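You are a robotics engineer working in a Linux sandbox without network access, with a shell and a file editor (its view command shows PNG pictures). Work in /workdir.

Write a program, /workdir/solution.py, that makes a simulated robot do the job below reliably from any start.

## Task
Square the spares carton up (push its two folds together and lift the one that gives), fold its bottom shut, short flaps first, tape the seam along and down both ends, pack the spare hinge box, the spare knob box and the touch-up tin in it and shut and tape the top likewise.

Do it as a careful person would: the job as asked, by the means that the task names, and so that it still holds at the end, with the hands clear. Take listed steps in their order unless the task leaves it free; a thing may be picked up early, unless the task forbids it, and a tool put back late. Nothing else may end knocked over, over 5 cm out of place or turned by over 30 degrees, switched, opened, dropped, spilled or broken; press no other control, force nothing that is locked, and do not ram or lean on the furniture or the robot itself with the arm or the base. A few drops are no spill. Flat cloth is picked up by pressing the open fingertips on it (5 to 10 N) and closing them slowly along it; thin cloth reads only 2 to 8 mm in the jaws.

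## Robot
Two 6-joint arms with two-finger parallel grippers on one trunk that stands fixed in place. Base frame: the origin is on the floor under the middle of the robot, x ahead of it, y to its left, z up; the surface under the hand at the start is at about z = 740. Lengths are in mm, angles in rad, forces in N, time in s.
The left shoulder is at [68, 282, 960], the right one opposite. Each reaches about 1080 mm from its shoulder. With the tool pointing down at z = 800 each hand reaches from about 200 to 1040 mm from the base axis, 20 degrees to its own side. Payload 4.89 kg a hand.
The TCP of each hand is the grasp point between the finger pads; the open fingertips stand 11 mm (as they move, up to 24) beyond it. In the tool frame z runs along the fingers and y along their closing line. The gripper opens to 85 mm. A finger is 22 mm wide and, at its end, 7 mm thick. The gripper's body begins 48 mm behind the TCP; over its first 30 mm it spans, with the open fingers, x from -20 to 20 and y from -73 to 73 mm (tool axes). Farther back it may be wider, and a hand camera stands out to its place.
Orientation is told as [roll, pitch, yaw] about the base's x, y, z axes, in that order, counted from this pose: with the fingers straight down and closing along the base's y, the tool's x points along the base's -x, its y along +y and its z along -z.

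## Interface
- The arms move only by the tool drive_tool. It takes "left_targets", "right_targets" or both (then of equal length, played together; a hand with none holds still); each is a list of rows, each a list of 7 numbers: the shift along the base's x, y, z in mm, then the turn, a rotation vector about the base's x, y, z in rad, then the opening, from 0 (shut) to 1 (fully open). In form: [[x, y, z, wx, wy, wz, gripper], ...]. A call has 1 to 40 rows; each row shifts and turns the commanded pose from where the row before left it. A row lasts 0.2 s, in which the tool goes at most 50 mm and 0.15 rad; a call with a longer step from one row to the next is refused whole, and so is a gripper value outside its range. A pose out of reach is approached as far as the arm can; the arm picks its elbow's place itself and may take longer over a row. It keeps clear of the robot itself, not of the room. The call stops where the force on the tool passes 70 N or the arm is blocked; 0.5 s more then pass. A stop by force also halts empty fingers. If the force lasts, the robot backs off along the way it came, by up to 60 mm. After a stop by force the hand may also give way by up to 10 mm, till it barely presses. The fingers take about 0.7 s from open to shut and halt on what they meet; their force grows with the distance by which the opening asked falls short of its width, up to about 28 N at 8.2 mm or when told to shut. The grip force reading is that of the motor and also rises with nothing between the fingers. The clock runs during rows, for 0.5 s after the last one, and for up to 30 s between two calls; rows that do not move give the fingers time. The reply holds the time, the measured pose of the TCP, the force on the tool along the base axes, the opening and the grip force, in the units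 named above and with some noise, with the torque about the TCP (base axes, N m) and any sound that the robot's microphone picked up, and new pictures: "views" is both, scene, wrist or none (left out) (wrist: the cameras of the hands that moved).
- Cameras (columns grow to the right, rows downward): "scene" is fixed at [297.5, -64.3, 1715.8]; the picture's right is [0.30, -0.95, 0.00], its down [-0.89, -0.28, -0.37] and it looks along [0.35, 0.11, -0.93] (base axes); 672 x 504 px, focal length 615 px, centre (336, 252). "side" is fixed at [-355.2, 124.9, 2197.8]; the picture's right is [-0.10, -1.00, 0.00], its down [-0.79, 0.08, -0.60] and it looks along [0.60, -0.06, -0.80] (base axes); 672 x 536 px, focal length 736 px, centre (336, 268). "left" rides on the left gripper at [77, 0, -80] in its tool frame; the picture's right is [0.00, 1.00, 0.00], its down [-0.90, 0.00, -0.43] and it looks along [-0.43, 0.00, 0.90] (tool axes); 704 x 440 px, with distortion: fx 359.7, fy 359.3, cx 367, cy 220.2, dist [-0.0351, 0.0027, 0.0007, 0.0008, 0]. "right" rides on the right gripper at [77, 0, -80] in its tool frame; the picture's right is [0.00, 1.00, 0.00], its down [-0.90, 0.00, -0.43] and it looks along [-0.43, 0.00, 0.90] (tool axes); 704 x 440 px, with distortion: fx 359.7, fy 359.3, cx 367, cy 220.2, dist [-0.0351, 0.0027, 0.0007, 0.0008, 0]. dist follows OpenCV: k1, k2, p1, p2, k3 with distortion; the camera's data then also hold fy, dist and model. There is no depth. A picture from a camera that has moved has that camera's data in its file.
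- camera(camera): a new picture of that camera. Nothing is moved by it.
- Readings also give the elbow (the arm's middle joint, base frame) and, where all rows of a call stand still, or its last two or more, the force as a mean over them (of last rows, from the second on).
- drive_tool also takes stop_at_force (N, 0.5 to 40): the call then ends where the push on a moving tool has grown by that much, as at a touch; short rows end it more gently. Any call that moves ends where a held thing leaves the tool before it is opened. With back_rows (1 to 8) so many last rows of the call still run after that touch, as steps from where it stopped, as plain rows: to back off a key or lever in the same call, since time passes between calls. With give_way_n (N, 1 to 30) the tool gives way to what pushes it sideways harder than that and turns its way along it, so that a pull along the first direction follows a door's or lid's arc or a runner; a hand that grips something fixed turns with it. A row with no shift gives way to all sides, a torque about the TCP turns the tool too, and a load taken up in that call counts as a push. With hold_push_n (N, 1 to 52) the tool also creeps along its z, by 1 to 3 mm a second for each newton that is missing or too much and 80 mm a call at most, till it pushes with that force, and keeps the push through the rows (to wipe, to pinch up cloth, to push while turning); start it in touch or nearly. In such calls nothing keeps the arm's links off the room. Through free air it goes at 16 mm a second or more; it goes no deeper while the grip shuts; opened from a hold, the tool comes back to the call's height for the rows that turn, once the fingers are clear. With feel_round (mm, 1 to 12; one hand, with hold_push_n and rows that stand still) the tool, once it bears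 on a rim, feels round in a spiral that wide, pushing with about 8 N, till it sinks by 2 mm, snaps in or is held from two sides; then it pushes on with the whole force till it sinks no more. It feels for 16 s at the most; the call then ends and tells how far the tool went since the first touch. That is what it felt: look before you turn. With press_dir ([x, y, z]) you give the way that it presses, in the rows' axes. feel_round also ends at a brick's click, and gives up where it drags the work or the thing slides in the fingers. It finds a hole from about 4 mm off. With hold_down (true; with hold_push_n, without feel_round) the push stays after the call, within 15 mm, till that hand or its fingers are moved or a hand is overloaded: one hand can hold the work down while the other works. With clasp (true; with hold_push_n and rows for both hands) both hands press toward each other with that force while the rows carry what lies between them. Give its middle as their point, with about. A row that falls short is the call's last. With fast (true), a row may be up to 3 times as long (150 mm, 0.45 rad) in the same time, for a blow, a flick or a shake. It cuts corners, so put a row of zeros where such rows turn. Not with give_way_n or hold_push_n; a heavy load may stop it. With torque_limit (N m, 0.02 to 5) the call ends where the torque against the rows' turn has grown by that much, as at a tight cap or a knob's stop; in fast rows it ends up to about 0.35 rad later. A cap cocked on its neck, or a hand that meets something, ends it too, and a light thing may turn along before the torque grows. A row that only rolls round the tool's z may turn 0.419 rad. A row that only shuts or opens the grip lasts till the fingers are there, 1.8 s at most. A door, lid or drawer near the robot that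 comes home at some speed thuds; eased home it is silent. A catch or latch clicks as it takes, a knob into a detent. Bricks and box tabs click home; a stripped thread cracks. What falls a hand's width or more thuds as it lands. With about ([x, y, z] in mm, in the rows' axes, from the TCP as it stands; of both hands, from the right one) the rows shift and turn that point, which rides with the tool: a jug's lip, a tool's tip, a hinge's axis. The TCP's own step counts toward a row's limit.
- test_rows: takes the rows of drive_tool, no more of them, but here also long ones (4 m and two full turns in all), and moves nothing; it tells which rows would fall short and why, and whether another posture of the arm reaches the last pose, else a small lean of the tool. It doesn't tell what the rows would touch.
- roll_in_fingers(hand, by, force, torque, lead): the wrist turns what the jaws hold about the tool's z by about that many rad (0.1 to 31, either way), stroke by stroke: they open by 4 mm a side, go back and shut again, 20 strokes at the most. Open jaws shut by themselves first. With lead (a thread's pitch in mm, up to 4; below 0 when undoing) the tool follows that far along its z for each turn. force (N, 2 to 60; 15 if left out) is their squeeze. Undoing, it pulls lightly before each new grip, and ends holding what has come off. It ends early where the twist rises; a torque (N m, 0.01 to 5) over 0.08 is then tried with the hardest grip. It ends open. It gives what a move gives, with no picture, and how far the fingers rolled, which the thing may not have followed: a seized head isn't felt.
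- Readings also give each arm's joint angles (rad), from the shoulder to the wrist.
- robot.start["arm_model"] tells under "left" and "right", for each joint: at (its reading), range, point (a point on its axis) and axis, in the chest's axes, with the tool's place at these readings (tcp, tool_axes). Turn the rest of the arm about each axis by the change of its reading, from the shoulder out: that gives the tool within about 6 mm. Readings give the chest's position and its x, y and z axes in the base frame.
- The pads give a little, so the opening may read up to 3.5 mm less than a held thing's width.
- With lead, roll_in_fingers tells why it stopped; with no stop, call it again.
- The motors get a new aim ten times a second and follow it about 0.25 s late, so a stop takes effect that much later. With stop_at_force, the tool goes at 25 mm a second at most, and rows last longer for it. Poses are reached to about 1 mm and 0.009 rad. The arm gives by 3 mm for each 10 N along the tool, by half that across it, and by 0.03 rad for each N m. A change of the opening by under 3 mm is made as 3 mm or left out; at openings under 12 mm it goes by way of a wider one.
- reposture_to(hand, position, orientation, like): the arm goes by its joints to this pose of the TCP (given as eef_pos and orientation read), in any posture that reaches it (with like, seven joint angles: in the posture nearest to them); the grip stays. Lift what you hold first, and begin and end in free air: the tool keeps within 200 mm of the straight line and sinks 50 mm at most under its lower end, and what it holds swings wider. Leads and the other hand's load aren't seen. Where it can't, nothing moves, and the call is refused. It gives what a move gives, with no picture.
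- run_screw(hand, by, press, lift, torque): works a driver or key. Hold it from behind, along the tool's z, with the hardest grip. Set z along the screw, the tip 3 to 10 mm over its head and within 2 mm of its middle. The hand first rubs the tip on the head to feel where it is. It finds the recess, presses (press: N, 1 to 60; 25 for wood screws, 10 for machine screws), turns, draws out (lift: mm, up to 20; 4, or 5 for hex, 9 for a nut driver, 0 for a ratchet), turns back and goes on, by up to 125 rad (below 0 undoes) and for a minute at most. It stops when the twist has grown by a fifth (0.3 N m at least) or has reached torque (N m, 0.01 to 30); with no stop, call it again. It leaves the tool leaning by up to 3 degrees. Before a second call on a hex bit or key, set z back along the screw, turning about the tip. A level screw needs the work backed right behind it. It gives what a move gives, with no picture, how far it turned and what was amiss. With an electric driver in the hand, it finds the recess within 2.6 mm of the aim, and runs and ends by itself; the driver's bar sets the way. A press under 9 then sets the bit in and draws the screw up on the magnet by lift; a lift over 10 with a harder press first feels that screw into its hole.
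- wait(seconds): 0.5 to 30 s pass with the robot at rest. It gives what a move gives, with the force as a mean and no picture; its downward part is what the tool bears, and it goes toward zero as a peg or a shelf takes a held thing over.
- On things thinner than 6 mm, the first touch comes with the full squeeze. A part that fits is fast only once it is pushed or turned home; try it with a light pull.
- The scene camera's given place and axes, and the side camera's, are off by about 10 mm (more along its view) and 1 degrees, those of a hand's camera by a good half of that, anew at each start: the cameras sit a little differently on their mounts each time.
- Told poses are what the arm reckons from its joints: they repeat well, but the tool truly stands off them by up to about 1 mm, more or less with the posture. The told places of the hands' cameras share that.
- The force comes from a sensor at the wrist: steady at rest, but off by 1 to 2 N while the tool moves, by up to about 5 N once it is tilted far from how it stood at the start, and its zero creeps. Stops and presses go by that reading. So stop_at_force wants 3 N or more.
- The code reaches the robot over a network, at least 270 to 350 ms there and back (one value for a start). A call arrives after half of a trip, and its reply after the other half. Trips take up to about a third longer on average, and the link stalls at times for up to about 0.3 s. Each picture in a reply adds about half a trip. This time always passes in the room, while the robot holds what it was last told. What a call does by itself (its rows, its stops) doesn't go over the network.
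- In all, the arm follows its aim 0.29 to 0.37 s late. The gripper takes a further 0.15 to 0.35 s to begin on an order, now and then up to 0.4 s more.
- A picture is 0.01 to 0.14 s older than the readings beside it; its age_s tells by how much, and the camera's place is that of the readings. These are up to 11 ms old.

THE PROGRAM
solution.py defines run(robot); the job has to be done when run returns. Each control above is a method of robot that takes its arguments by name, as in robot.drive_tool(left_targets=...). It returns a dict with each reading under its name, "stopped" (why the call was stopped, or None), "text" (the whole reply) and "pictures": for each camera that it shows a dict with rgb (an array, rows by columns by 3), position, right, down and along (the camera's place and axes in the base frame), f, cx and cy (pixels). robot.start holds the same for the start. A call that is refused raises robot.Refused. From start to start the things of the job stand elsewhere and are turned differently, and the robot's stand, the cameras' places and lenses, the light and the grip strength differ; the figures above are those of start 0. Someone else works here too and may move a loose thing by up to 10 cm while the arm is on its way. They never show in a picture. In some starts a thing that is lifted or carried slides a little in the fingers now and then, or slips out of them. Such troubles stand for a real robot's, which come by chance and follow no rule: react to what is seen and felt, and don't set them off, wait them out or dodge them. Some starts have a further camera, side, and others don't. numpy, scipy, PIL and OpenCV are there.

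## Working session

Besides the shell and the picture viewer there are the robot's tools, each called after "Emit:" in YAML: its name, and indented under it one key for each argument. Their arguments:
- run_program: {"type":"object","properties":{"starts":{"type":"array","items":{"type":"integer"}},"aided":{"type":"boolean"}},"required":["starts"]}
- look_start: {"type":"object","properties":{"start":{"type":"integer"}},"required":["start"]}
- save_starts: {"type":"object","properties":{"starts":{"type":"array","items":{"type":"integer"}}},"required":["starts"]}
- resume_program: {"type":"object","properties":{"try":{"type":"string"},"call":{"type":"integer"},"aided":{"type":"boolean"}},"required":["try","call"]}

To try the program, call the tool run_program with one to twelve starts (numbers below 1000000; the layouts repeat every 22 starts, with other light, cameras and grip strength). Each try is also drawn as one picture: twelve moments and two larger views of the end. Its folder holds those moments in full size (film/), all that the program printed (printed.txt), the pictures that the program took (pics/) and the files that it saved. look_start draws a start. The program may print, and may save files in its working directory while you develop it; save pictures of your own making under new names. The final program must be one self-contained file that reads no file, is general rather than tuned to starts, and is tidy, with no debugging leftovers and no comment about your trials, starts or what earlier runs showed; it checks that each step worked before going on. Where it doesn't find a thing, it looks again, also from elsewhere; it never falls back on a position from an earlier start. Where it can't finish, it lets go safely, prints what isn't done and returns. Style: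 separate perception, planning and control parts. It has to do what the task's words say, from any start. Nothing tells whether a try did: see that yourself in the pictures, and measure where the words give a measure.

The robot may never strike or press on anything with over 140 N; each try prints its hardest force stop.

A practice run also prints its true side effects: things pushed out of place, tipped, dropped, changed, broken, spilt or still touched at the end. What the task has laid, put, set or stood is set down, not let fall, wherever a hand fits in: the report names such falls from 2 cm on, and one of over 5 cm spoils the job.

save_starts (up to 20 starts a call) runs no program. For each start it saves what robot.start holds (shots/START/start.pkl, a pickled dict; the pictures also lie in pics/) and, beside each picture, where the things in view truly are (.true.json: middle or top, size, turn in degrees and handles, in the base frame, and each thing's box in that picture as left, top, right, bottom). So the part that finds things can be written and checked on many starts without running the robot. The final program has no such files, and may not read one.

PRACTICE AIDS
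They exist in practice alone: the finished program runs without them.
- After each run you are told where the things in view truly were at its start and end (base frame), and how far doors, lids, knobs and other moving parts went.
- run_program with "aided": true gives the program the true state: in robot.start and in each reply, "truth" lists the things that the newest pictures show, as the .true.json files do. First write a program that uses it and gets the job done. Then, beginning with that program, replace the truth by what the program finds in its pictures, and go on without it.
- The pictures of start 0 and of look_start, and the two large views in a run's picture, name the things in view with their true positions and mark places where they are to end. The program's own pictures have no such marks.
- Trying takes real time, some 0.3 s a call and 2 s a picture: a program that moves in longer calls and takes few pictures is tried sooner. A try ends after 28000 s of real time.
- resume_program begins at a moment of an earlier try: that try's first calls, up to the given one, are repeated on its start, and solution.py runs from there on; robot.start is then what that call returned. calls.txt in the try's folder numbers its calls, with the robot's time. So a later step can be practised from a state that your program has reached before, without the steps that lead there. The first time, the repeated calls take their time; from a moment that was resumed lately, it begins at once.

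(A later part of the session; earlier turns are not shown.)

```bash
cd /workdir; cat src/b_perception.py; cat src/x_dev.py
```

```text
# ======================================================================================
# Perception: cameras
# ======================================================================================

def _warmth(r, b):
    return (r - b) / (r + b + 20)


def _table_tint(r, g, b):
    """Likeness to the grey that most of the picture's middle greys have."""
    grey = (np.abs(_warmth(r, b)) < 0.12) & (g > 85) & (g < 200)
    light, warmth = np.log(g + 10), _warmth(r, b)
    off = np.hypot((light - np.median(light[grey])) / 0.3, (warmth - np.median(warmth[grey])) / 0.1)
    return -2 * np.clip(off - 0.5, 0, 1)


TINTS = {
    "table": _table_tint,
    "warm": lambda r, g, b: _warmth(r, b),
    "white": lambda r, g, b: 4 * np.log(np.minimum(np.minimum(r, g), b) + 15),
    "card": lambda r, g, b: 7 * np.clip(_warmth(r, b), 0.04, 0.32),
    "red": lambda r, g, b: 9 * np.clip(np.minimum(r + b - 2 * g, r - b) / (r + g + b + 30), 0.03, 0.25),
    "blue": lambda r, g, b: 11 * np.clip((b - np.maximum(r, g)) / (r + g + b + 30), 0.03, 0.21),
    "green": lambda r, g, b: 11 * np.clip((g - np.maximum(r, b)) / (r + g + b + 30), 0.01, 0.19),
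}


class View:
    """A picture, and the camera's place as told and then corrected by its mounting error."""

    def __init__(self, camera, picture, error=np.zeros(6)):
        self.camera, self.picture = camera, picture
        self.rgb = np.asarray(picture["rgb"])
        told = Rotation.from_matrix(np.column_stack([picture["right"], picture["down"], picture["along"]])).as_matrix()
        self.position = np.array(picture["position"], float) + told @ error[:3]
        self.R = told @ Rotation.from_rotvec(error[3:]).as_matrix()
        self.K = np.array([[picture["f"], 0, picture["cx"]], [0, picture.get("fy", picture["f"]), picture["cy"]], [0, 0, 1]])
        self.dist = np.array(picture.get("dist", np.zeros(5)), float)
        self.tints = {}

    def tint(self, name, blur=0.7):
        """How much each pixel has of a colour; a clear edge is a step of 1 to 2."""
        key = (name, round(blur, 1))
        if key not in self.tints:
            self.tints[key] = cv2.GaussianBlur(TINTS[name](*cv2.split(self.rgb.astype(np.float32))), (0, 0), key[1])
        return self.tints[key]

    def directions(self, pixels):
        """Where these pixels look, in the camera's own axes."""
        flat = cv2.undistortPoints(np.asarray(pixels, float).reshape(-1, 1, 2), self.K, self.dist).reshape(-1, 2)
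        rays = np.column_stack([flat, np.ones(len(flat))])
        return rays / np.linalg.norm(rays, axis=1, keepdims=True)

    def sees(self, points):
        return np.isfinite(self.sample(self.tint("warm"), points[None])[0])

    def sample(self, image, points):
        """The image's values at a table of points in the room; NaN outside it and where the fingers are."""
        local = (points - self.position).astype(np.float32) @ self.R.astype(np.float32)
        depth = np.maximum(local[..., 2], 1.0)
        x, y = np.clip(local[..., 0] / depth, -2, 2), np.clip(local[..., 1] / depth, -2, 2)
        (k1, k2, p1, p2, k3), r2 = self.dist.astype(np.float32), x * x + y * y
        stretch = 1 + r2 * (k1 + r2 * (k2 + r2 * k3))
        u = self.K[0, 0] * (x * stretch + 2 * p1 * x * y + p2 * (r2 + 2 * x * x)) + self.K[0, 2]
        v = self.K[1, 1] * (y * stretch + 2 * p2 * x * y + p1 * (r2 + 2 * y * y)) + self.K[1, 2]
        if self.camera in HANDS:
            u[(y > 0.08) & (np.abs(x) > 0.29)] = -9
        return cv2.remap(image, u.astype(np.float32), v.astype(np.float32), cv2.INTER_LINEAR,
                         borderValue=(math.nan,) * 4)


def matched_rays(views):
    """Pairs of rays that see the same spot: (index of a view, its rays, index of another, its rays)."""
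    sift, matcher, spots = cv2.SIFT_create(1500), cv2.BFMatcher(), []
    for view in views:
        points, looks = sift.detectAndCompute(cv2.cvtColor(view.rgb, cv2.COLOR_RGB2GRAY), None)
        spots.append((view.directions([point.pt for point in points]), looks) if len(points) > 1 else None)
    for i, j in itertools.combinations([k for k, found in enumerate(spots) if found], 2):
        good = [best for best, second in matcher.knnMatch(spots[i][1], spots[j][1], k=2)
                if best.distance < 0.8 * second.distance]
        a, b = spots[i][0][[m.queryIdx for m in good]], spots[j][0][[m.trainIdx for m in good]]
        miss, distance = ray_miss(views[i], a, views[j], b)
        keep = (np.abs(miss) < 0.06) & (distance > 180)
        if keep.sum() >= 8:
            yield i, a[keep], j, b[keep]


def ray_miss(view_a, a, view_b, b):
    """By what angle pairs of rays miss each other, and how far from the nearer camera they come closest."""
    a, b, base = a @ view_a.R.T, b @ view_b.R.T, view_b.position - view_a.position
    normal = np.cross(a, b)
    area = (normal * normal).sum(axis=1) + 1e-9
    distances = [(np.cross(base, ray) * normal).sum(axis=1) / area for ray in (b, a)]
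    return normal @ base / np.sqrt(area) / np.hypot(*distances), np.minimum(*distances)


def mounting_errors(views):
    """How each hand's camera sits off its told place: the correction under which its rays meet."""
    pairs, scale = list(matched_rays(views)), np.tile([5.0, 5.0, 5.0, 0.01, 0.01, 0.01], 2)

    def misses(values):
        errors = dict(zip(HANDS, (values * scale).reshape(2, 6)))
        fixed = [View(view.camera, view.picture, errors[view.camera]) for view in views]
        return np.concatenate([ray_miss(fixed[i], a, fixed[j], b)[0] / 0.001 for i, a, j, b in pairs] + [values * 0.5])

    values = np.zeros(12)
    for tolerance in (8.0, 3.0, 1.0):
        values = least_squares(misses, values, loss="cauchy", f_scale=tolerance).x
    for hand in HANDS:
        if sum(len(a) for i, a, j, _ in pairs if views[i].camera == views[j].camera == hand) < 100:
            raise Trouble(f"the {hand} hand's camera sees too little to be calibrated")
    return dict(zip(HANDS, (values * scale).reshape(2, 6)))


class Eyes:
    """Takes pictures, and knows how the hands' cameras sit on their mounts."""

    def __init__(self, robot):
        self.robot, self.errors = robot, {}
        self.fixed_cameras = [camera for camera in ("scene", "side") if camera in robot.start["pictures"]]

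    def view(self, camera):
        picture = self.robot.camera(camera=camera)["pictures"][camera]
        return View(camera, picture, self.errors.get(camera, np.zeros(6)))

    def calibrate(self, views):
        """Learns the mounting errors from these views and returns them corrected."""
        self.errors = mounting_errors(views)
        return [View(view.camera, view.picture, self.errors[view.camera]) for view in views]


# ======================================================================================
# Perception: finding things by their outlines
# ======================================================================================

class Edge(NamedTuple):
    """Points along an edge in a thing's own frame, and the ways from them in which a tint falls off."""
    tint: str
    points: np.ndarray
    outward: np.ndarray


class Shape(NamedTuple):
    """A thing's edges, how coarsely it can be searched for, and the score from which it counts as seen."""
    edges: list
    grain: float
    enough: float

    def seen_from(self, view, site):
        return self.edges

    def lifted(self, height):
        return self._replace(edges=[edge._replace(points=edge.points + Z * height) for edge in self.edges])


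CARTON_SEEN = 0.4  # the score from which the opened carton counts as seen


class Solid(NamedTuple):
    """A shape of card panels (four corners each), whose outline depends on where it is seen from."""
    panels: np.ndarray
    grain: float = 9.0

    def hides(self, eye, points):
        """Whether the lines of sight to these points meet a panel."""
        corner, a, b = (self.panels[:, 0], self.panels[:, 1] - self.panels[:, 0], self.panels[:, 3] - self.panels[:, 0])
        normal, rays = np.cross(a, b), points - eye
        share = ((corner - eye) * normal).sum(axis=1) / (rays @ normal.T + 1e-9)
        spots, inside = eye + rays[:, None] * share[..., None] - corner, True
        for side in (a, b):
            length = np.linalg.norm(side, axis=1)
            inside &= np.abs((spots * side).sum(axis=2) / length - length / 2) < length / 2 + 2
        return inside.any(axis=1)

    def seen_from(self, view, site):
        eye, points, outward = site.local(view.position), [], []
        for panel in self.panels:
            for a, b in zip(panel, np.roll(panel, 1, axis=0)):
                across = unit(np.cross(b - a, a - eye))
                edge = line("card", a, b, across * np.sign(across @ (a - panel.mean(axis=0))),
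                            round(np.linalg.norm(b - a) / 16))
                points.append(edge.points)
                outward.append(edge.outward)
        points, outward = np.vstack(points), np.vstack(outward)
        keep = ~self.hides(eye, points + 4 * outward) & self.hides(eye, points - 4 * outward)
        keep &= view.sees(site.world(points))
        return [Edge("card", points[keep], outward[keep])] if keep.any() else []


def line(tint, a, b, outward, count):
    points = np.linspace(a, b, 2 * count + 1)[1::2]
    return Edge(tint, points, np.tile(np.asarray(outward, float), (count, 1)))


def joined(*edges):
    return Edge(edges[0].tint, np.vstack([e.points for e in edges]), np.vstack([e.outward for e in edges]))


def rectangle(tint, low, high, z, counts):
    (x0, y0), (x1, y1) = low, high
    return joined(line(tint, (x0, y0, z), (x1, y0, z), -Y, counts[0]), line(tint, (x0, y1, z), (x1, y1, z), Y, counts[0]),
                  line(tint, (x0, y0, z), (x0, y1, z), -X, counts[1]), line(tint, (x1, y0, z), (x1, y1, z), X, counts[1]))


def circle(tint, middle, radius, count, sign=1):
    angles = np.arange(count) * 2 * math.pi / count
    outward = np.column_stack([np.cos(angles), np.sin(angles), np.zeros(count)])
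    return Edge(tint, middle + outward * radius, outward * sign)


def box_shape(item, band_tint):
    """The label on a box's top: a coloured band along one side, the rest white."""
    a, b, band = item.length / 2, item.width / 2, item.width * 0.24
    return Shape([rectangle("white", (-a, -b), (a, band), item.height, (9, 7)),
                  rectangle(band_tint, (-a, band), (a, b), item.height, (9, 1))], 5.0, 0.5)


def lid_shape(item):
    """The dark groove round a tin's lid."""
    top = Z * item.height
    return Shape([joined(circle("white", top, 22.0, 24, -1), circle("white", top, 19.0, 24))], 1.5, 0.55)


TABLE_SHAPE = Shape([joined(*(edge for along, out in ((X, -Y), (Y, -X)) for edge in (
    line("table", along * 20, along * 200, out, 16), line("table", along * 20, along * 650, out, 24),
    line("table", along * -15, along * -130, -out, 16))))], 10.0, 0.25)  # the edges must end at the corner
SHAPES = {
    HINGE_BOX: box_shape(HINGE_BOX, "blue"),
    KNOB_BOX: box_shape(KNOB_BOX, "green"),
    TIN: lid_shape(TIN),
    GUN: Shape([joined(circle("red", ROLL + Z * 54, 36.5, 24),
                       rectangle("red", (-152.5, -27.5), (-23, -5.5), 42, (14, 4)))], 7.0, 0.55),
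    CARTON: Shape([joined(*(edge for side in (-1, 1) for edge in (
        line("card", (-117, side * 55, 7), (-117, side * HALF_OPEN, 7), -X, 12),
        line("card", (291, side * 55, 9), (291, side * HALF_OPEN, 9), X, 12),
        line("card", (-117, side * HALF_OPEN, 5), (48, side * HALF_OPEN, 5), Y * side, 10),
        line("card", (54, side * HALF_OPEN, 14), (291, side * HALF_OPEN, 14), Y * side, 14))))], 12.0, 0.4),
}
FAINT = 0.75  # a sighting with this share of the needed score is worth a closer look
SWINGS = {HINGE_BOX: math.pi, KNOB_BOX: math.pi, TIN: 0.0, GUN: math.pi, CARTON: rad(70)}  # of the yaws to try


def pixel_size(view, edge, place):
    middle = np.array([place[0], place[1], TABLE_Z + edge.points[:, 2].mean()])
    return float(np.linalg.norm(middle - view.position)) / view.K[0, 0]


def outline_scores(sights, places, spread, gain=1.0):
    """How well pairs of a view and an edge bear out each place (x, y, yaw): 1 if all of the edges show.

    Each edge point is judged by the tint at this distance to either side of it.
    """
    if len(places) > 10000:
        return np.concatenate([outline_scores(sights, part, spread, gain)
                               for part in np.array_split(places, len(places) // 5000)])
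    x, y, yaw = places.T[:, :, None].astype(np.float32)
    c, s = np.cos(yaw), np.sin(yaw)

    def tints(view, edge, side):
        a, b, z = (edge.points + edge.outward * side * spread).T.astype(np.float32)
        points = np.stack([x + c * a - s * b, y + s * a + c * b, np.broadcast_to(TABLE_Z + z, (len(x), len(z)))], axis=-1)
        blur = max(0.7, 0.35 * spread / pixel_size(view, edge, places.mean(axis=0)))
        return view.sample(view.tint(edge.tint, blur), points)

    steps = np.hstack([tints(view, edge, -1) - tints(view, edge, 1) for view, edge in sights])
    return np.nan_to_num(np.tanh(gain * steps)).mean(axis=1)


class Sighting(NamedTuple):
    site: Site
    score: float


def locate(views, shape, near, reach, swing):
    """The best place for a shape within reach (along e1, along e2) and swing (of yaw) of a site."""
    sights = [(view, edge) for view in views for edge in shape.seen_from(view, near)]
    if not sights:
        return Sighting(near, 0.0)
    size = max(np.linalg.norm(edge.points[:, :2], axis=1).max() for _, edge in sights)

    def grid(extents, step):
        ranges = [np.linspace(-extent, extent, 2 * math.ceil(extent * scale / step) + 1)
                  for extent, scale in zip(extents, (1, 1, size))]
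        return np.array(np.meshgrid(*ranges)).reshape(3, -1).T

    places = grid((*np.broadcast_to(reach, 2), swing), 1.4 * shape.grain)
    places = places @ near.R.T + (*near.origin[:2], near.yaw)
    scores, found = outline_scores(sights, places, shape.grain), []
    for _ in range(6):
        place = places[np.argmax(scores)]
        scores[np.linalg.norm((places - place) * (1, 1, size), axis=1) < 3 * shape.grain] = -1
        finest = min(shape.grain, max(1.0, 1.5 * min(pixel_size(*sight, place) for sight in sights)))
        for step in shape.grain * 0.6 ** np.arange(1, math.log(0.15 * finest / shape.grain, 0.6) + 1):
            nearby = place + grid((2 * step, 2 * step, 2 * step / size * (swing > 0)), step * 1.01)
            place = nearby[np.argmax(outline_scores(sights, nearby, max(finest, 1.3 * step), 0.4))]
        found.append((outline_scores(sights, place[None], min(shape.grain, 2 * finest))[0], tuple(place)))
    score, place = max(found)
    return Sighting(Site(place[:2], wrap(place[2])), float(score))


def looks_down(view):
    return view.R[2, 2] < -0.85 and view.position[2] > TABLE_Z + 380


def search(view, thing, table):
    """The best place for a thing anywhere on the part of the table that a view from above shows."""
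    sight = view.R[:, 2]
    middle = Site(view.position + sight * (TABLE_Z - view.position[2]) / sight[2], table.yaw)
    return locate([view], SHAPES[thing], middle, 300, SWINGS[thing])


def locate_carton(views, forms, near):
    """The one of these forms that the views bear out best, and its sighting."""
    found = []
    for form in forms:
        shape = Solid(carton_panels(form))
        site = locate(views, shape, near, 120, rad(25)).site
        found.append((form, locate(views, shape, site, 1, 0.01)))
    return max(found, key=lambda entry: entry[1].score)


def bare_stretches(views, site, middle):
    """The names of the parts of the seam that show no tape: it is deeper in colour than card, or gleams white."""
    top, end, bare = middle + HALF_SHUT, LENGTH / 2 + BOARD, []
    parts = {"the right end": ((end, 0, top - 10), (end, 0, top - 48), X, 8),
             "the top": ((end - 5, 0, top), (5 - end, 0, top), Z, 24),
             "the left end": ((-end, 0, top - 10), (-end, 0, top - 48), -X, 8)}
    for name, part in parts.items():
        edge, depths = line("warm", *part), []
        for view in views:
            if (site.local(view.position) - edge.points[0]) @ edge.outward[0] > 0:
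                points = site.world(edge.points[:, None] + np.outer([-12, -7, 7, 12, -42, -36, 36, 42], Y))
                warmth = view.sample(view.tint("warm"), points)
                depths.append(np.abs(warmth[:, :4] - warmth[:, 4:].mean(axis=1, keepdims=True)).mean(axis=1))
        trace_tape(name, depths)
        if not depths or (np.nan_to_num(depths).max(axis=0) < 0.05).any():
            bare.append(name)
    return bare



np.set_printoptions(precision=1,suppress=True,linewidth=200)
import pickle,time,base64,traceback
TRUTH={}; JOB=[None]; LOG=[]; STATE=None; FIRST=0; LAST=99; OUT=[]; SAVE=True; NCALL=[0]; PEEK=False
def say(*a):
    OUT.append(' '.join(str(x) for x in a))
def note(rep):
    for t in rep.get('truth') or []: TRUTH[t['name']]=t
    return rep.get('truth') or []
def cur_site():
    return JOB[0].scout.places.get(CARTON) if JOB[0] else None
def flaps(ts):
    o=[]
    for t in sorted(ts,key=lambda t:t['name']):
        if 'now' in t and 'carton' in t['name']:
            k=''.join(w[0] for w in t['name'].replace('spares carton','').split())
            if k not in('bw','rw') and abs(t['now'])>1.5: o.append(k+'=%.0f'%t['now'])
    return ' '.join(o)
def trace(tag,arms,truth=False):
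    s=cur_site(); R=s.R if s else np.eye(3); x=''
    if truth and PEEK: x=flaps(note(arms.robot.camera(camera='scene')))
    say(' ',tag,'#%d'%NCALL[0],*[f"|{h[0]} F{arms.force(h)@R} w{arms.width(h):.1f}" for h in HANDS],x)
def note_roll(r): say('    roll',r.station.place,'%.0f'%r.station.tilt,r.offset,r.force(),'#%d'%NCALL[0],HEARD[0]); HEARD[0]=''
HEARD=['']
def trace_tape(name,d): say('    tape',name,(np.nan_to_num(d).max(axis=0)*100).astype(int) if d else None)
TN={'tape gun':'red tape gun','carton':'spares carton'}
def trace_table(s): say('table',s.site.origin[:2],'%.1f s%.2f'%(deg(s.site.yaw),s.score))
def trace_seen(tag,thing,s):
    t=TRUTH.get(TN.get(thing.name,thing.name)); x=''
    if t and s: tr=Site(t['centre'],rad(t['yaw'])); x='err %s %.1f z%.0f t%s'%(tr.local(s.site.origin)[:2],deg(wrap(s.site.yaw-tr.yaw)) if thing is not TIN else 0,t['centre'][2]-740,t['tilt'])
    if s: say(' ',tag,thing.name,s.site.origin[:2],'%.0f s%.2f'%(deg(s.site.yaw),s.score),x)
    if LOG: LOG[-1]['tag']=tag+' '+thing.name
FORMS={v:k for k,v in list(globals().items()) if isinstance(v,Form)}
def trace_carton(views,forms,near,form,s):
    t=TRUTH.get('spares carton'); x=''
    if t: x='true %s y%.1f t%s '%(s.site.local(t['centre']),deg(wrap(rad(t['yaw'])-s.site.yaw,math.pi)),t['tilt'])+flaps(LASTTRUTH)
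    say('  carton',FORMS.get(form,'tube%d'%form.skew),'#%d'%NCALL[0],near.local(s.site.origin)[:2],'%.1f s%.2f'%(deg(wrap(s.site.yaw-near.yaw)),s.score),x)
    for e in LOG[-len(views):]: e.update(tag='carton',near=(near.origin,near.yaw),forms=[tuple(f) for f in forms],form=tuple(form),site=(s.site.origin,s.site.yaw))
LASTTRUTH=[]
class Spy:
    def __init__(s,robot): s.r=robot; s.start=robot.start; s.Refused=robot.Refused
    def drive_tool(s,**k):
        NCALL[0]+=1; r=s.r.drive_tool(**k)
        if r['stopped'] and 'as much as' not in r['stopped']: say('    STOP #%d'%NCALL[0],r['stopped'][:160])
        h=str(r.get('heard') or ''); HEARD[0]+=h and h+' '
        if h.replace('rip','').replace('snap','').strip(', '): say('    HEARD #%d'%NCALL[0],h)
        return r
    def camera(s,camera):
        NCALL[0]+=1; r=s.r.camera(camera=camera); LASTTRUTH[:]=note(r); p=dict(r['pictures'][camera]); p['png']=cv2.imencode('.png',np.asarray(p.pop('rgb'))[:,:,::-1])[1]
        LOG.append(dict(tag='',n=NCALL[0],cam=camera,pic=p,truth=list(LASTTRUTH),error=JOB[0].scout.eyes.errors.get(camera,np.zeros(6)))); return r
def pack_site(s): return s and (s.origin[:2].tolist(),s.yaw)
def get_state(j):
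    sc=j.scout; return dict(n=NCALL[0],err={k:v.tolist() for k,v in sc.eyes.errors.items()},table=pack_site(sc.table),A=pack_site(j.turning_site),B=pack_site(j.taping_site),places={t.name:pack_site(s) for t,s in sc.places.items()},home=pack_site(j.gun_home),left=pack_site(j.gun_left_at),opened=j.carton_opened,g={h:j.arms.aim[h].g for h in HANDS})
def set_state(j,d):
    sc=j.scout; U=lambda v:v and Site(*v); NCALL[0]=d['n']; sc.eyes.errors={k:np.array(v) for k,v in d['err'].items()}; sc.set_table(U(d['table'])); j.turning_site,j.taping_site=U(d['A']),U(d['B'])
    for t in (*ITEMS,GUN,CARTON):
        if t.name in d['places']: sc.note(t,U(d['places'][t.name]))
    j.gun_home,j.gun_left_at,j.carton_opened=U(d['home']),U(d['left']),d['opened']
def run(robot):
    note(robot.start); t0=time.time(); job=JOB[0]=Job(Spy(robot)); states={}; global print; P=print
    def print(*a): say('!!',*a); P(*a,'#%d'%NCALL[0])
    if STATE: set_state(job,STATE)
    steps=list(job.steps())
    try:
        for index,(name,step) in enumerate(steps):
            if not FIRST<=index<=LAST: continue
            if index: states[index]=get_state(job)
            say('STEP',index,name,'#%d t%.0f real%.0f'%(NCALL[0],job.arms.reply['time_s'],time.time()-t0))
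            if not job.attempt(name,step): P('GAVE UP at',index,name); break
            if index==0:
                say('errors',job.scout.eyes.errors['left']*(1,1,1,1e3,1e3,1e3),job.scout.eyes.errors['right']*(1,1,1,1e3,1e3,1e3))
                t=TRUTH.get('red tape gun'); say('table',job.scout.table.origin[:2],'%.1f'%deg(job.scout.table.yaw),t and job.scout.table.local(t['centre']),'A',job.turning_site.origin[:2],'%.0f'%deg(job.turning_site.yaw),'B',job.taping_site.origin[:2],'%.0f'%deg(job.taping_site.yaw))
        else: P('DONE')
    except Exception: P(traceback.format_exc()[-900:])
    finally:
        print=P; P('calls',NCALL[0],'real %.0f'%(time.time()-t0)); open('out.txt','w').write('\n'.join(OUT)+'\n'); pickle.dump(LOG,open('log.pkl','wb')); pickle.dump(states,open('states.pkl','wb'))
```

```bash
cd /workdir; ls runs | tail -8; ls runs/041_start9 runs/041_start9/film; cat runs/041_start9/out.txt | cut -c1-200 | sed -n 1,400p
```

```text
038_start5
038_start8
038_start9
039_start1
040_start1
041_start12
041_start3
041_start9
runs/041_start9:
calls.txt
film
film.png
log.pkl
out.txt
pics
printed.txt
solution.py
states.pkl

runs/041_start9/film:
00_0s.png
01_47s.png
02_136s.png
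03_232s.png
04_368s.png
05_492s.png
06_771s.png
07_961s.png
08_1050s.png
09_1177s.png
10_1376s.png
11_1554s.png
STEP 0 look round #0 t0 real0
table [309.1 -48.2] -44.7 s0.65
table [318.  -40.1] -45.2 s0.55
  survey spare hinge box [446. -56.] -66 s0.76 err [2.7 4.2] -7.5 z20 t0
  survey spare knob box [584. 101.] -136 s0.71 err [0.7 0.7] 2.4 z20 t0
  survey touch-up tin [587.1 -25.1] -45 s0.48 err [ 1.  -0.5] 0.0 z21 t0
  survey tape gun [1047.4 -468.9] 55 s0.70 err [-0.5 -0.8] 0.1 z29 t0
  survey carton [ 714.3 -197. ] -33 s0.32 err [-1.4 -0.9] -0.1 z2 t0
errors [ 2.5  2.9  2.3 -2.7 -6.6  0.6] [ 2.2  6.1  5.7 -2.7  3.9  4.7]
table [320.1 -35.9] -45.0 [819.4 209.1  29. ] A [574.6 -92.7] -79 B [ 602.8 -121. ] -49
STEP 1 clear the working space #30 t74 real104
  close spare knob box [583.3 101.1] -136 s0.93 err [1.1 0.2] 1.5 z20 t0
  grip #36 |l F[-0.8 -0.5  0.2] w51.5 |r F[ 0.2  0.1 -0.4] w85.1 
  put True 0.6 #42 |l F[-0.2 -0.5  0.5] w51.5 |r F[-0.4 -0.4 -0.5] w85.1 
STEP 2 clear the working space #44 t149 real170
  close touch-up tin [586.4 -26.3] -45 s0.73 err [-0.  -1.4] 0.0 z21 t0
  grip #50 |l F[-0.4 -0.4  0.2] w51.5 |r F[-0.5  0.5 -1. ] w85.1 
  put True -0.2 #55 |l F[ 0.1 -0.7  0.4] w51.5 |r F[-0.6  0.3 -0.9] w85.1 
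STEP 3 clear the working space #57 t187 real208
  close spare hinge box [440.7 -56.4] -58 s0.92 err [ 0.2 -0.5] 0.4 z20 t0
  grip #62 |l F[-0.3 -0.8 -0.5] w53.1 |r F[-0.2 -0.1 -0.5] w85.1 
  put True 1.4 #67 |l F[ 0.   0.1 -1.7] w53.1 |r F[-0.4 -0.5 -0.8] w85.1 
STEP 4 square the carton up #69 t221 real244
  close carton [ 715.9 -197.1] -33 s0.61 err [-0.1 -0.1] -0.2 z2 t0
  pinch #75 |l F[-0.9 -0.5  0.3] w33.9 |r F[2.  0.1 0.5] w34.6 
  close carton [574.6 -91.5] -79 s0.62 err [-0.6 -0.3] -0.0 z2 t0
  squeeze #84 |l F[-7.3 -0.7  0.9] w33.6 |r F[ 6.8  0.3 -1. ] w34.6 
  squeeze #85 |l F[-10.7   0.1   1.3] w33.6 |r F[10.1 -0.3 -0.7] w34.6 
  squeeze #86 |l F[-14.   -1.2   2.8] w33.6 |r F[14.7  0.3 -0.3] w34.6 
  squeeze #87 |l F[-17.3  -0.    2.9] w33.6 |r F[16.6  0.2 -1.1] w34.6 
  squeeze #88 |l F[-20.3  -0.2   4. ] w33.6 |r F[19.5 -0.6 -1.2] w34.6 
  squeeze #89 |l F[-23.   -0.6   4.2] w33.6 |r F[22.5 -0.3  0. ] w34.6 
  squeeze #90 |l F[-26.4  -1.8   4.8] w33.6 |r F[25.1  0.6  1. ] w34.6 
  100 #91 |l F[-0.4  0.4 -1.7] w33.6 |r F[ 1.9 -0.3  2.6] w34.6 
  130 #93 |l F[ 0.5 -0.1 -0.6] w33.6 |r F[ 0.5 -0.1  1.6] w34.6 
  carton tube65 #98 [-4.1 -0.7] 0.1 s0.76 true [-2.6  0.4  2. ] y-0.0 t0 lw=64
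STEP 5 stand it bottom up #98 t318 real383
  clasp 4 #104 |l F[-7.9 -1.5 -0.3] w68.5 |r F[10.  -0.3  3.2] w68.8 
  over #106 |l F[-11.3   0.9  -1.7] w68.5 |r F[11.   1.1  0.4] w68.8 
  down True 136.7 #107 |l F[-2.7  0.8 -1.6] w67.8 |r F[ 0.8 -0.2  0.8] w68.5 
  carton UPTURNED_OPEN #112 [-2.3  0.2] 1.2 s0.70 true [ -2.  -87.9 136. ] y-0.2 t90 lw=88
STEP 6 fold its bottom shut #112 t354 real423
  clasp 4 #118 |l F[-8.3 -0.1  0.4] w68.5 |r F[ 9.5 -0.6 -0.2] w68.5 
  over #120 |l F[-8.  -5.6 -1.3] w68.5 |r F[ 9.4  4.1 -0.4] w68.5 
  down True 134.5 #121 |l F[-1.8 -2.8 -0.4] w67.8 |r F[3.1 1.7 0.8] w68.5 
  carton UPTURNED_OPEN #126 [ 1.9 -1.7] 0.2 s0.83 true [ -1.6 -86.  136. ] y-0.1 t90 lw=89
  short #130 |l F[ 2.5 -0.7  1.9] w51.2 |r F[-3.   0.4  1.1] w51.2 lbf=163 lw=90 rbf=164
  short off #133 |l F[ 0.5 -1.  -0.8] w51.2 |r F[ 0.4  0.5 -0.5] w51.2 lbf=91 lw=90 rbf=91
  long #137 |l F[0.7 3.7 4. ] w85.8 |r F[ 0.1 -4.1  4.6] w85.1 bbf=86 fbf=85 lbf=91 lw=90 rbf=91
  long off #140 |l F[-0.1  0.8 -1. ] w85.1 |r F[-0.  -0.9 -1.1] w85.1 bbf=45 fbf=45 lbf=91 lw=90 rbf=91
  carton UPTURNED_FOLDED #143 [ 0.4 -0.7] 0.3 s0.78 true [ -0.9 -86.7 136. ] y-0.5 t90 bbf=45 fbf=45 lbf=91 lw=90 rbf=91
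STEP 7 tape its bottom #143 t428 real510
  close tape gun [1046.9 -467. ] 55 s0.78 err [0.8 0.6] 0.3 z29 t0
  gun #149 |l F[ 0.  -0.1  0. ] w85.1 |r F[ 0.2 -1.5 -0.1] w23.0 
  carton UPTURNED_FOLDED #152 [ 1.7 -0.2] -0.3 s0.87 true [ -2.2 -86.5 136. ] y-0.2 t90 bbf=45 fbf=45 lbf=91 lw=90 rbf=91
  seam held -2.2 #160 |l F[ 4.9  0.3 16.3] w69.4 |r F[ 0.  -1.5 -3.5] w23.0 bbf=90 fbf=90 lbf=91 lw=90 rbf=91
    roll [135.5 136.5] 70 [-11.7  -3. ] [ 6.2 -2.1] #169 
    roll [135.5 148.5] 70 [-12.  -3.] [ 6.2 -2.5] #170 rip 
    roll [135.5 160.5] 70 [-12.2  -3. ] [ 7.3 -1.8] #171 rip 
    roll [135.5 172.5] 70 [-11.6  -3. ] [ 6.1 -2. ] #172 
    roll [135.5 184.5] 70 [-10.5  -3. ] [ 4.2 -1.9] #173 rip 
    roll [133.8 193.6] 70 [-10.8  -3. ] [5.9 3.8] #174 rip 
    roll [131. 198.] 70 [-9.5 -2.5] [ 1.  -0.3] #176 
    roll [126.6 200.8] 70 [-11.1  -4.2] [1.4 3.7] #178 
    roll [122.5 201.5] 70 [-11.3  -4.6] [0.3 3.1] #179 
    roll [112.  202.5] 70 [-11.3  -5.8] [0.2 3.5] #180 
    roll [ 98.  202.5] 70 [-11.3  -6.7] [1.5 6.1] #181 rip 
    roll [ 80.  202.5] 70 [-11.3  -6.7] [1.4 5.3] #183 rip 
    roll [ 60.  202.5] 70 [-11.3  -6.2] [0.4 3.5] #184 rip 
  top #185 |l F[ 0.9 -0.8 16.1] w70.1 |r F[ 0.1 -1.6  0.9] w22.7 bbf=90 fbf=90 lbf=91 lw=90 rbf=91
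    STOP #186 stopped in row 3 (left hand): the held thing left the tool; the commanded pose is now the measured one
  side held #193 |l F[-1.4 -0.8 13.8] w12.5 |r F[ 1.3 -1.9 -3.8] w22.7 bbf=90 fbf=90 lbf=91 lw=90 rbf=91
    roll [ 60.  202.5] 70 [-11.3  -7. ] [1.4 5.9] #194 
    roll [ 48.  202.5] 54 [-11.3  -6. ] [1.  5.6] #195 rip 
    roll [ 36.  202.5] 38 [-11.3  -5.2] [1.  6.2] #196 
    roll [ 24.  202.5] 22 [-11.3  -3.2] [0.5 4.7] #198 rip 
    roll [ 12.  202.5] 6 [-11.3  -3.2] [0.1 4. ] #199 
    roll [  0.  202.5] -10 [-11.3  -3.6] [1.  5.5] #200 rip 
    roll [-20.  202.5] -10 [-11.3  -2.9] [-0.1  5.8] #201 rip 
    roll [-40.  202.5] -10 [-11.3  -2. ] [1.  3.5] #202 rip 
    roll [-60.  202.5] -10 [-11.3  -2.8] [1.3 5.2] #203 rip 
    roll [-80.  202.5] -10 [-11.3  -2.4] [0.3 4.6] #204 rip 
    roll [-98.  202.5] -10 [-11.3  -2.4] [1.2 5. ] #205 rip 
    roll [-112.   202.5] -10 [-11.3  -2. ] [-0.9  4.3] #206 
    roll [-122.5  201.5] -10 [-1.  -2.3] [-2.7  6.6] #207 
    roll [-126.6  200.8] -10 [-1.  -1.3] [0.6 0.1] #209 
    roll [-131.  198.] -10 [-0.5 -2.7] [-0.9  2.4] #211 
    roll [-133.8  193.6] -10 [-0.7 -2.6] [-2.6  2.1] #218 rip 
    roll [-135.5  184.5] -10 [-0.  -2.8] [-0.9  0.4] #219 
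    roll [-135.5  172.5] -10 [ 2.8 -2.8] [-2.9  0. ] #221 
    roll [-135.5  160.5] -10 [ 3.6 -2.8] [-4.  -0.5] #222 rip 
    roll [-135.5  148.5] -10 [ 3.6 -2.8] [-3.8  0.7] #223 rip 
    roll [-135.5  136.5] -10 [ 3.7 -2.8] [-4.7  0.6] #224 
    roll [-135.5  124.5] -10 [ 3.2 -2.8] [-3.7  0.3] #225 
  cut -2 ripriprip #227 |l F[ 2.9  0.5 13.3] w12.5 |r F[-11.1  -3.6  -0.7] w22.7 
  gun down 0.7 #234 |l F[ 0.5  0.2 -0.9] w12.5 |r F[-0.8 -1.8 -1.1] w22.7 
  carton UPTURNED_SHUT #239 [-3.7  3.8] 1.0 s0.74 true [ -1.  -86.7 136. ] y-0.2 t90 bbf=90 fbf=90 lbf=91 lw=90 rbf=91
    tape the right end [34 32 32 30 31 32 30 31]
    tape the top [52 38 38 36 41 42 43 44 41 36 29 24 19 15 13 12 12 13 18 21 29 40 41 37]
    tape the left end [35 33 33 32 32 31 33 33]
STEP 8 turn it over #239 t676 real920
  clasp 4 #245 |l F[-10.2  -1.8   0.8] w68.5 |r F[11.1  1.2  0.6] w68.5 
  over #247 |l F[-9.   3.6 -1.4] w68.5 |r F[ 9.7 -4.8  0.2] w68.8 
  down True 136.1 #248 |l F[-2.  1.  1.] w67.8 |r F[ 2.7 -2.3  0.3] w68.5 
  carton UPTURNED_SHUT #253 [1.6 0.7] 0.0 s0.72 true [ -0.7 -87.  136. ] y0.0 t90 bbf=90 fbf=90 lbf=91 lw=90 rbf=91
  clasp 4 #259 |l F[-7.6 -1.6  0. ] w67.8 |r F[10.8 -1.5  0.8] w68.5 
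  over #261 |l F[-10.7   0.6  -1.4] w67.8 |r F[10.  -0.1  0.3] w68.5 
  down True 88.5 #262 |l F[-1.8  1.  -0.7] w67.8 |r F[1.5 0.1 0.8] w68.5 
  carton ON_ITS_SIDE #267 [0.3 0.2] 0.1 s0.80 true [ -0.9   0.3 175. ] y-0.1 t180 bbf=90 fbf=90 lbf=90 lw=90 rbf=90
STEP 9 turn it over #267 t736 real997
  clasp 4 #273 |l F[-8.3 -0.1 -0.1] w67.8 |r F[11.4 -2.   0.6] w68.5 
  over #275 |l F[-11.3   1.4  -1.6] w67.8 |r F[10.9 -0.6  0.6] w68.8 
  down True 52.4 #276 |l F[-2.   0.5 -1. ] w67.8 |r F[ 0.9 -0.3  0.9] w68.5 
  carton UPRIGHT_OPEN #281 [ 2.4 -1.2] -1.2 s0.61 true [-4.4 88.1 52. ] y1.2 t90 bbf=90 fbf=90 lbf=90 lw=90 rbf=90
STEP 10 pack the spare hinge box #281 t770 real1040
  clasp 3 #286 |l F[-6.8  1.4 -0.4] w68.5 |r F[ 9.3 -1.9 -0.2] w68.8 
  over #288 |l F[-7.8 -4.3 -0.6] w68.5 |r F[ 8.8  2.9 -0.9] w68.8 
  down True 53.7 #289 |l F[-1.5 -1.6  0.7] w67.8 |r F[1.8 0.3 0.7] w68.5 
  carton UPRIGHT_OPEN #294 [ 1.2 -0.2] 0.8 s0.74 true [ 0.3 87.5 52. ] y-0.8 t90 bbf=90 fbf=90 lbf=90 lw=90 rbf=90
  close spare hinge box [743.8 260.7] -45 s0.92 err [-0.6  0.4] -0.0 z20 t0
  grip #300 |l F[-0.1 -0.9  0.6] w53.1 |r F[-0.1 -0.  -0.5] w85.1 
  over False #305 |l F[ 0.5 -0.7 -2. ] w53.1 |r F[-0.5 -0.2 -0.3] w85.1 
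  put True 1.0 #306 |l F[-0.2 -0.6  0. ] w53.1 |r F[-0.3 -0.4 -0.4] w85.1 
  packed spare hinge box [ 578.9 -142.3] -138 s0.92 err [0.2 0.2] 0.3 z24 t0
STEP 11 pack the spare knob box #309 t852 real1135
  carton UPRIGHT_OPEN #312 [-1.5 -0.8] 0.8 s0.66 true [ 3.  88.3 52. ] y-1.5 t90 bbf=90 fbf=90 lbf=90 lw=90 rbf=90
  close spare knob box [872.3 388.2] 134 s0.75 err [0.6 0.4] -0.1 z20 t0
  grip #318 |l F[ 0.3 -0.4  0.1] w51.2 |r F[ 0.  -0.7  1.1] w85.1 
  over False #322 |l F[ 0.2 -0.3 -1.2] w51.2 |r F[-1.4 -0.5 -0.1] w85.1 
  put True 1.1 #323 |l F[ 0.1  0.2 -1.3] w51.2 |r F[-1.3 -0.7  0. ] w85.1 
  packed spare knob box [ 579.3 -141.8] 43 s0.94 err [ 0.3 -0.1] 0.7 z64 t0
STEP 12 pack the touch-up tin #326 t910 real1197
  carton UPRIGHT_OPEN #329 [1.7 0.9] -0.8 s0.75 true [ 0.  87.4 52. ] y-0.7 t90 bbf=90 fbf=90 lbf=90 lw=90 rbf=90
  close touch-up tin [808.5 324.2] 135 s0.71 err [-0.1 -0.9] 0.0 z21 t0
  grip #335 |l F[ 0.4 -0.1  0.4] w47.4 |r F[-0.1  0.2  0.4] w85.1 
!! Trouble in the step 'pack the touch-up tin': the touch-up tin is not between the fingers.
  carton UPRIGHT_OPEN #340 [ 0.  -0.1] 0.0 s0.75 true [ 0.1 87.5 52. ] y-0.7 t90 bbf=90 fbf=90 lbf=90 lw=90 rbf=90
  close touch-up tin [740.3 290.3] 135 s0.70 err [-0.1 -0.8] 0.0 z21 t0
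  close touch-up tin [740.7 289.8] 135 s0.71 err [-0.2 -1.3] 0.0 z21 t0
  grip #348 |l F[ 1.  -1.   0.4] w51.5 |r F[-0.1 -0.1 -0.6] w85.1 
  over False #353 |l F[ 0.4 -0.9 -1.5] w51.5 |r F[-0.4 -0.4 -0.7] w85.1 
  put True 0.2 #354 |l F[ 0.2 -0.6  0.3] w51.5 |r F[-0.3 -0.6 -0.5] w85.1 
  packed touch-up tin [644.5 -85.8] -138 s0.72 err [-0.9 -1.1] 0.0 z25 t0
STEP 13 fold its top shut #357 t1008 real1291
  carton UPRIGHT_OPEN #360 [-0.1 -0. ] -0.1 s0.74 true [ 0.  87.5 52. ] y-0.6 t90 bbf=90 fbf=90 lbf=90 lw=90 rbf=90
  short #364 |l F[ 3.1 -1.7  0.7] w51.2 |r F[-2.1  0.2  0.4] w51.2 bbf=90 fbf=90 lbf=90 ltf=163 lw=90 rbf=90 rtf=162
  short off #367 |l F[ 1.6 -0.5 -0.5] w50.9 |r F[-0.1 -0.1  0.5] w51.2 bbf=90 fbf=90 lbf=90 ltf=90 lw=90 rbf=90 rtf=90
  long #371 |l F[-0.6  4.7  3.9] w85.8 |r F[ 0.1 -4.8  4.4] w85.1 bbf=90 btf=84 fbf=90 ftf=82 lbf=90 ltf=90 lw=90 rbf=90 rtf=90
  long off #374 |l F[ 0.2  1.  -1.2] w84.8 |r F[-0.7 -0.5 -0.4] w85.1 bbf=90 btf=44 fbf=90 ftf=43 lbf=90 ltf=90 lw=90 rbf=90 rtf=90
  carton UPRIGHT_FOLDED #377 [-0.3  0.2] -0.1 s0.77 true [-0.4 86.5 52. ] y0.4 t90 bbf=90 btf=44 fbf=90 ftf=43 lbf=90 ltf=90 lw=90 rbf=90 rtf=90
STEP 14 tape its top #377 t1060 real1352
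  close tape gun [1047.1 -465. ] 55 s0.79 err [0.8 0.5] 0.4 z29 t0
  gun #383 |l F[-0.1 -0.4 -0.7] w84.8 |r F[ 0.8 -0.9  1.7] w23.0 
  carton UPRIGHT_FOLDED #386 [-0.4 -0.4] -0.1 s0.84 true [-0.2 86.9 52. ] y0.5 t90 btf=44 fbf=90 ftf=43 lbf=90 ltf=90 lw=90 rtf=90
  seam held 0.4 #395 |l F[ 3.3 -2.  18.4] w70.1 |r F[-0.2 -0.6 -4. ] w23.0 bbf=90 btf=90 fbf=90 ftf=90 lbf=90 ltf=90 lw=90 rbf=90 rtf=90
    roll [135.5  55. ] 70 [-8.7 -3. ] [ 4.5 -0.5] #402 snap rip rip 
    roll [135.5  67. ] 70 [-9.9 -3. ] [ 4.8 -1.4] #404 snap, rip 
    roll [135.5  79. ] 70 [-10.7  -3. ] [ 6.1 -0.5] #406 rip 
    roll [135.5  91. ] 70 [-11.  -3.] [ 6.3 -0.3] #407 
    roll [135.5 103. ] 70 [-8.8 -3. ] [ 5.  -0.3] #409 rip 
    roll [133.8 112.1] 70 [-8.5 -3. ] [2.  2.8] #410 rip 
    roll [131.  116.5] 70 [-10.4  -3.7] [1.6 4. ] #412 
    roll [126.6 119.3] 70 [-10.7  -4. ] [-1.1  1.1] #413 
    roll [122.5 120. ] 70 [-11.4  -5.8] [0.1 3.2] #415 
    roll [112. 121.] 70 [-11.4  -6.9] [-0.2  3.7] #416 
    roll [ 98. 121.] 70 [-11.4  -7.6] [-0.2  4.1] #417 rip 
    roll [ 80. 121.] 70 [-11.4  -8. ] [-1.4  5.6] #418 rip 
    roll [ 60. 121.] 70 [-11.4  -7.2] [-0.   3.7] #419 rip 
  top #420 |l F[ 2.4 -1.4 17.8] w70.1 |r F[ 0.6 -1.3 -0.3] w23.0 bbf=90 btf=90 fbf=90 ftf=90 lbf=90 ltf=90 lw=90 rbf=90 rtf=90
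    STOP #421 stopped in row 3 (left hand): the held thing left the tool; the commanded pose is now the measured one
  side held #429 |l F[-2.3 -1.7 14.6] w12.8 |r F[ 0.1 -0.9 -2.8] w23.0 bbf=90 btf=90 fbf=90 ftf=90 lbf=90 ltf=90 lw=90 rbf=90 rtf=90
    roll [ 60. 121.] 70 [-11.4  -7.9] [-1.1  5.7] #430 
    roll [ 48. 121.] 54 [-11.4  -7.1] [-0.6  1.4] #431 rip 
    roll [ 36. 121.] 38 [-11.4  -7.3] [0.1 5.8] #436 rip rip 
    roll [ 24. 121.] 22 [-11.4  -6.4] [-0.2 -0.8] #437 rip 
    roll [ 12. 121.] 6 [-11.4  -8.8] [0.3 4.1] #441 rip rip 
    roll [  0. 121.] -10 [-11.4  -9.2] [0.2 4.5] #442 rip 
    roll [-20. 121.] -10 [-11.4  -9.3] [0.1 4.3] #443 rip 
    roll [-40. 121.] -10 [-11.4  -9.5] [0.9 4.2] #444 rip 
    roll [-60. 121.] -10 [-11.4  -9.8] [0.4 5.5] #445 rip 
    roll [-80. 121.] -10 [-11.4  -9.1] [0.1 4. ] #446 rip 
    roll [-98. 121.] -10 [-11.4  -9.6] [-0.2  6. ] #447 rip 
    roll [-112.  121.] -10 [-11.4  -8.5] [-1.  -0.1] #448 
    roll [-122.5  120. ] -10 [ -1. -12.] [-1.1  2.4] #452 
    roll [-126.6  119.3] -10 [ -1.  -12.5] [-0.4 -0.4] #455 
!! Trouble in the step 'tape its top': the tape gun's roller does not meet the carton.
  gun down 0.5 #465 |l F[ 0.5  0.7 -1.2] w12.8 |r F[-0.4 -0.8 -1.1] w22.7 
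  carton UPRIGHT_SHUT #470 [1.6 3.6] 1.5 s0.80 true [-0.5 86.9 52. ] y0.1 t90 bbf=90 btf=90 fbf=90 ftf=90 lbf=90 ltf=90 lw=90 rtf=90
  close tape gun [1046.8 -467.2] 55 s0.78 err [ 0.2 -0.8] 0.2 z29 t0
  gun #476 |l F[-0.3  0.1 -0.2] w85.1 |r F[-0.8 -2.4  0.6] w23.0 
  carton UPRIGHT_SHUT #479 [-0.   0.2] 0.0 s0.71 true [-0.5 86.7 52. ] y0.1 t90 bbf=90 btf=90 fbf=90 ftf=90 lbf=90 ltf=90 lw=90 rtf=90
  seam held -0.6 #488 |l F[-0.5 -1.1 15.6] w69.1 |r F[-0.1 -1.1 -4. ] w23.0 bbf=90 btf=90 fbf=90 ftf=90 lbf=90 ltf=90 lw=90 rtf=90
    roll [135.5  55. ] 70 [-6.4 -3. ] [4.3 0. ] #494 rip snap rip rip 
    roll [135.5  67. ] 70 [-8.5 -3. ] [ 6.  -0.5] #496 snap, rip 
    roll [135.5  79. ] 70 [-8.9 -3. ] [ 6.2 -1. ] #497 rip 
    roll [135.5  91. ] 70 [-9.1 -3. ] [ 5.6 -1.1] #498 
    roll [135.5 103. ] 70 [-8.3 -3. ] [ 5.3 -0.1] #499 rip 
    roll [133.8 112.1] 70 [-7.8 -3. ] [3.4 3.7] #500 rip 
    roll [131.  116.5] 70 [-7.9 -3. ] [ 0.2 -0.2] #501 
    roll [126.6 119.3] 70 [-9.1 -4.2] [0.4 2.5] #503 
    roll [122.5 120. ] 70 [-9.6 -5.7] [1.3 3.6] #505 
    roll [112. 121.] 70 [-9.6 -6.5] [0.8 3.2] #506 
    roll [ 98. 121.] 70 [-9.6 -7.6] [1.  5.1] #507 rip 
    roll [ 80. 121.] 70 [-9.6 -7.2] [1.2 3.9] #508 rip 
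    roll [ 60. 121.] 70 [-9.6 -7.8] [1.6 5.6] #509 rip 
  top #510 |l F[ 0.2 -0.8 15.6] w69.4 |r F[ 0.6 -1.7  1.6] w23.0 bbf=90 btf=90 fbf=90 ftf=90 lbf=90 ltf=90 lw=90 rtf=90
    STOP #511 stopped in row 3 (left hand): the held thing left the tool; the commanded pose is now the measured one
  side held #519 |l F[-2.6 -1.1 13.3] w12.5 |r F[-0.5 -1.1 -3.3] w23.0 bbf=90 btf=90 fbf=90 ftf=90 lbf=90 ltf=90 lw=90 rtf=90
    roll [ 60. 121.] 70 [-9.6 -7. ] [1.1 4.7] #520 
    roll [ 48. 121.] 54 [-9.6 -6.9] [0.7 4.5] #521 rip 
    roll [ 36. 121.] 38 [-9.6 -7. ] [0.3 5.6] #522 
    roll [ 24. 121.] 22 [-9.6 -6.2] [0.9 2.6] #523 rip 
    roll [ 12. 121.] 6 [-9.6 -7.4] [1.4 5.3] #526 
    roll [  0. 121.] -10 [-9.6 -6.9] [-0.6  3.8] #527 rip 
    roll [-20. 121.] -10 [-9.6 -7.5] [1.4 3.1] #528 rip 
    roll [-40. 121.] -10 [-9.6 -8.7] [-0.1  4.3] #529 rip 
    roll [-60. 121.] -10 [-9.6 -9. ] [1. 5.] #530 rip 
    roll [-80. 121.] -10 [-9.6 -8.7] [0.4 3.5] #531 rip 
    roll [-98. 121.] -10 [-9.6 -9.5] [0.9 5.7] #532 rip 
    roll [-112.  121.] -10 [-9.6 -8.7] [0.7 4.1] #533 
    roll [-122.5  120. ] -10 [-1.  -9.1] [-0.  7.] #534 
    roll [-126.6  119.3] -10 [-1.  -7.8] [0.1 0.3] #536 
    roll [-131.   116.5] -10 [-0.4 -9.5] [-1.2  3.7] #538 
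    roll [-133.8  112.1] -10 [-0.1 -9.8] [-2.8  1. ] #539 rip 
    roll [-135.5  103. ] -10 [  0.7 -10.1] [-1.1  0. ] #540 
    roll [-135.5   91. ] -10 [  4.  -10.1] [-2.1  0.4] #542 
    roll [-135.5   79. ] -10 [  5.7 -10.1] [-3.3  0.4] #544 rip 
    roll [-135.5   67. ] -10 [  6.2 -10.1] [-4.3  0.2] #545 rip 
    roll [-135.5   55. ] -10 [  6.  -10.1] [-4.7  0.8] #546 snap, rip 
    roll [-135.5   43. ] -10 [  5.5 -10.1] [-4.   0.2] #547 rip 
  cut -10 ripripripsnap, riprip #547 |l F[-1.4 -0.9 13. ] w12.5 |r F[-4.2 -1.8 -3.5] w23.0 
  gun down 0.2 #553 |l F[ 0.5  0.7 -1.1] w12.5 |r F[-0.1 -1.  -1.5] w23.0 
  carton UPRIGHT_SHUT #558 [ 0.2 -0.3] -0.0 s0.81 true [-0.7 87.  52. ] y0.1 t90 bbf=90 btf=90 fbf=90 ftf=90 lbf=90 ltf=90 lw=90 rtf=90
    tape the right end [34 33 31 33 31 30 29 29]
    tape the top [50 41 41 41 43 44 44 43 43 41 42 41 44 43 43 43 44 44 43 43 42 43 44 31]
    tape the left end [35 36 35 34 34 34 34 34]
STEP 15 take the hands clear #558 t1544 real2294
```

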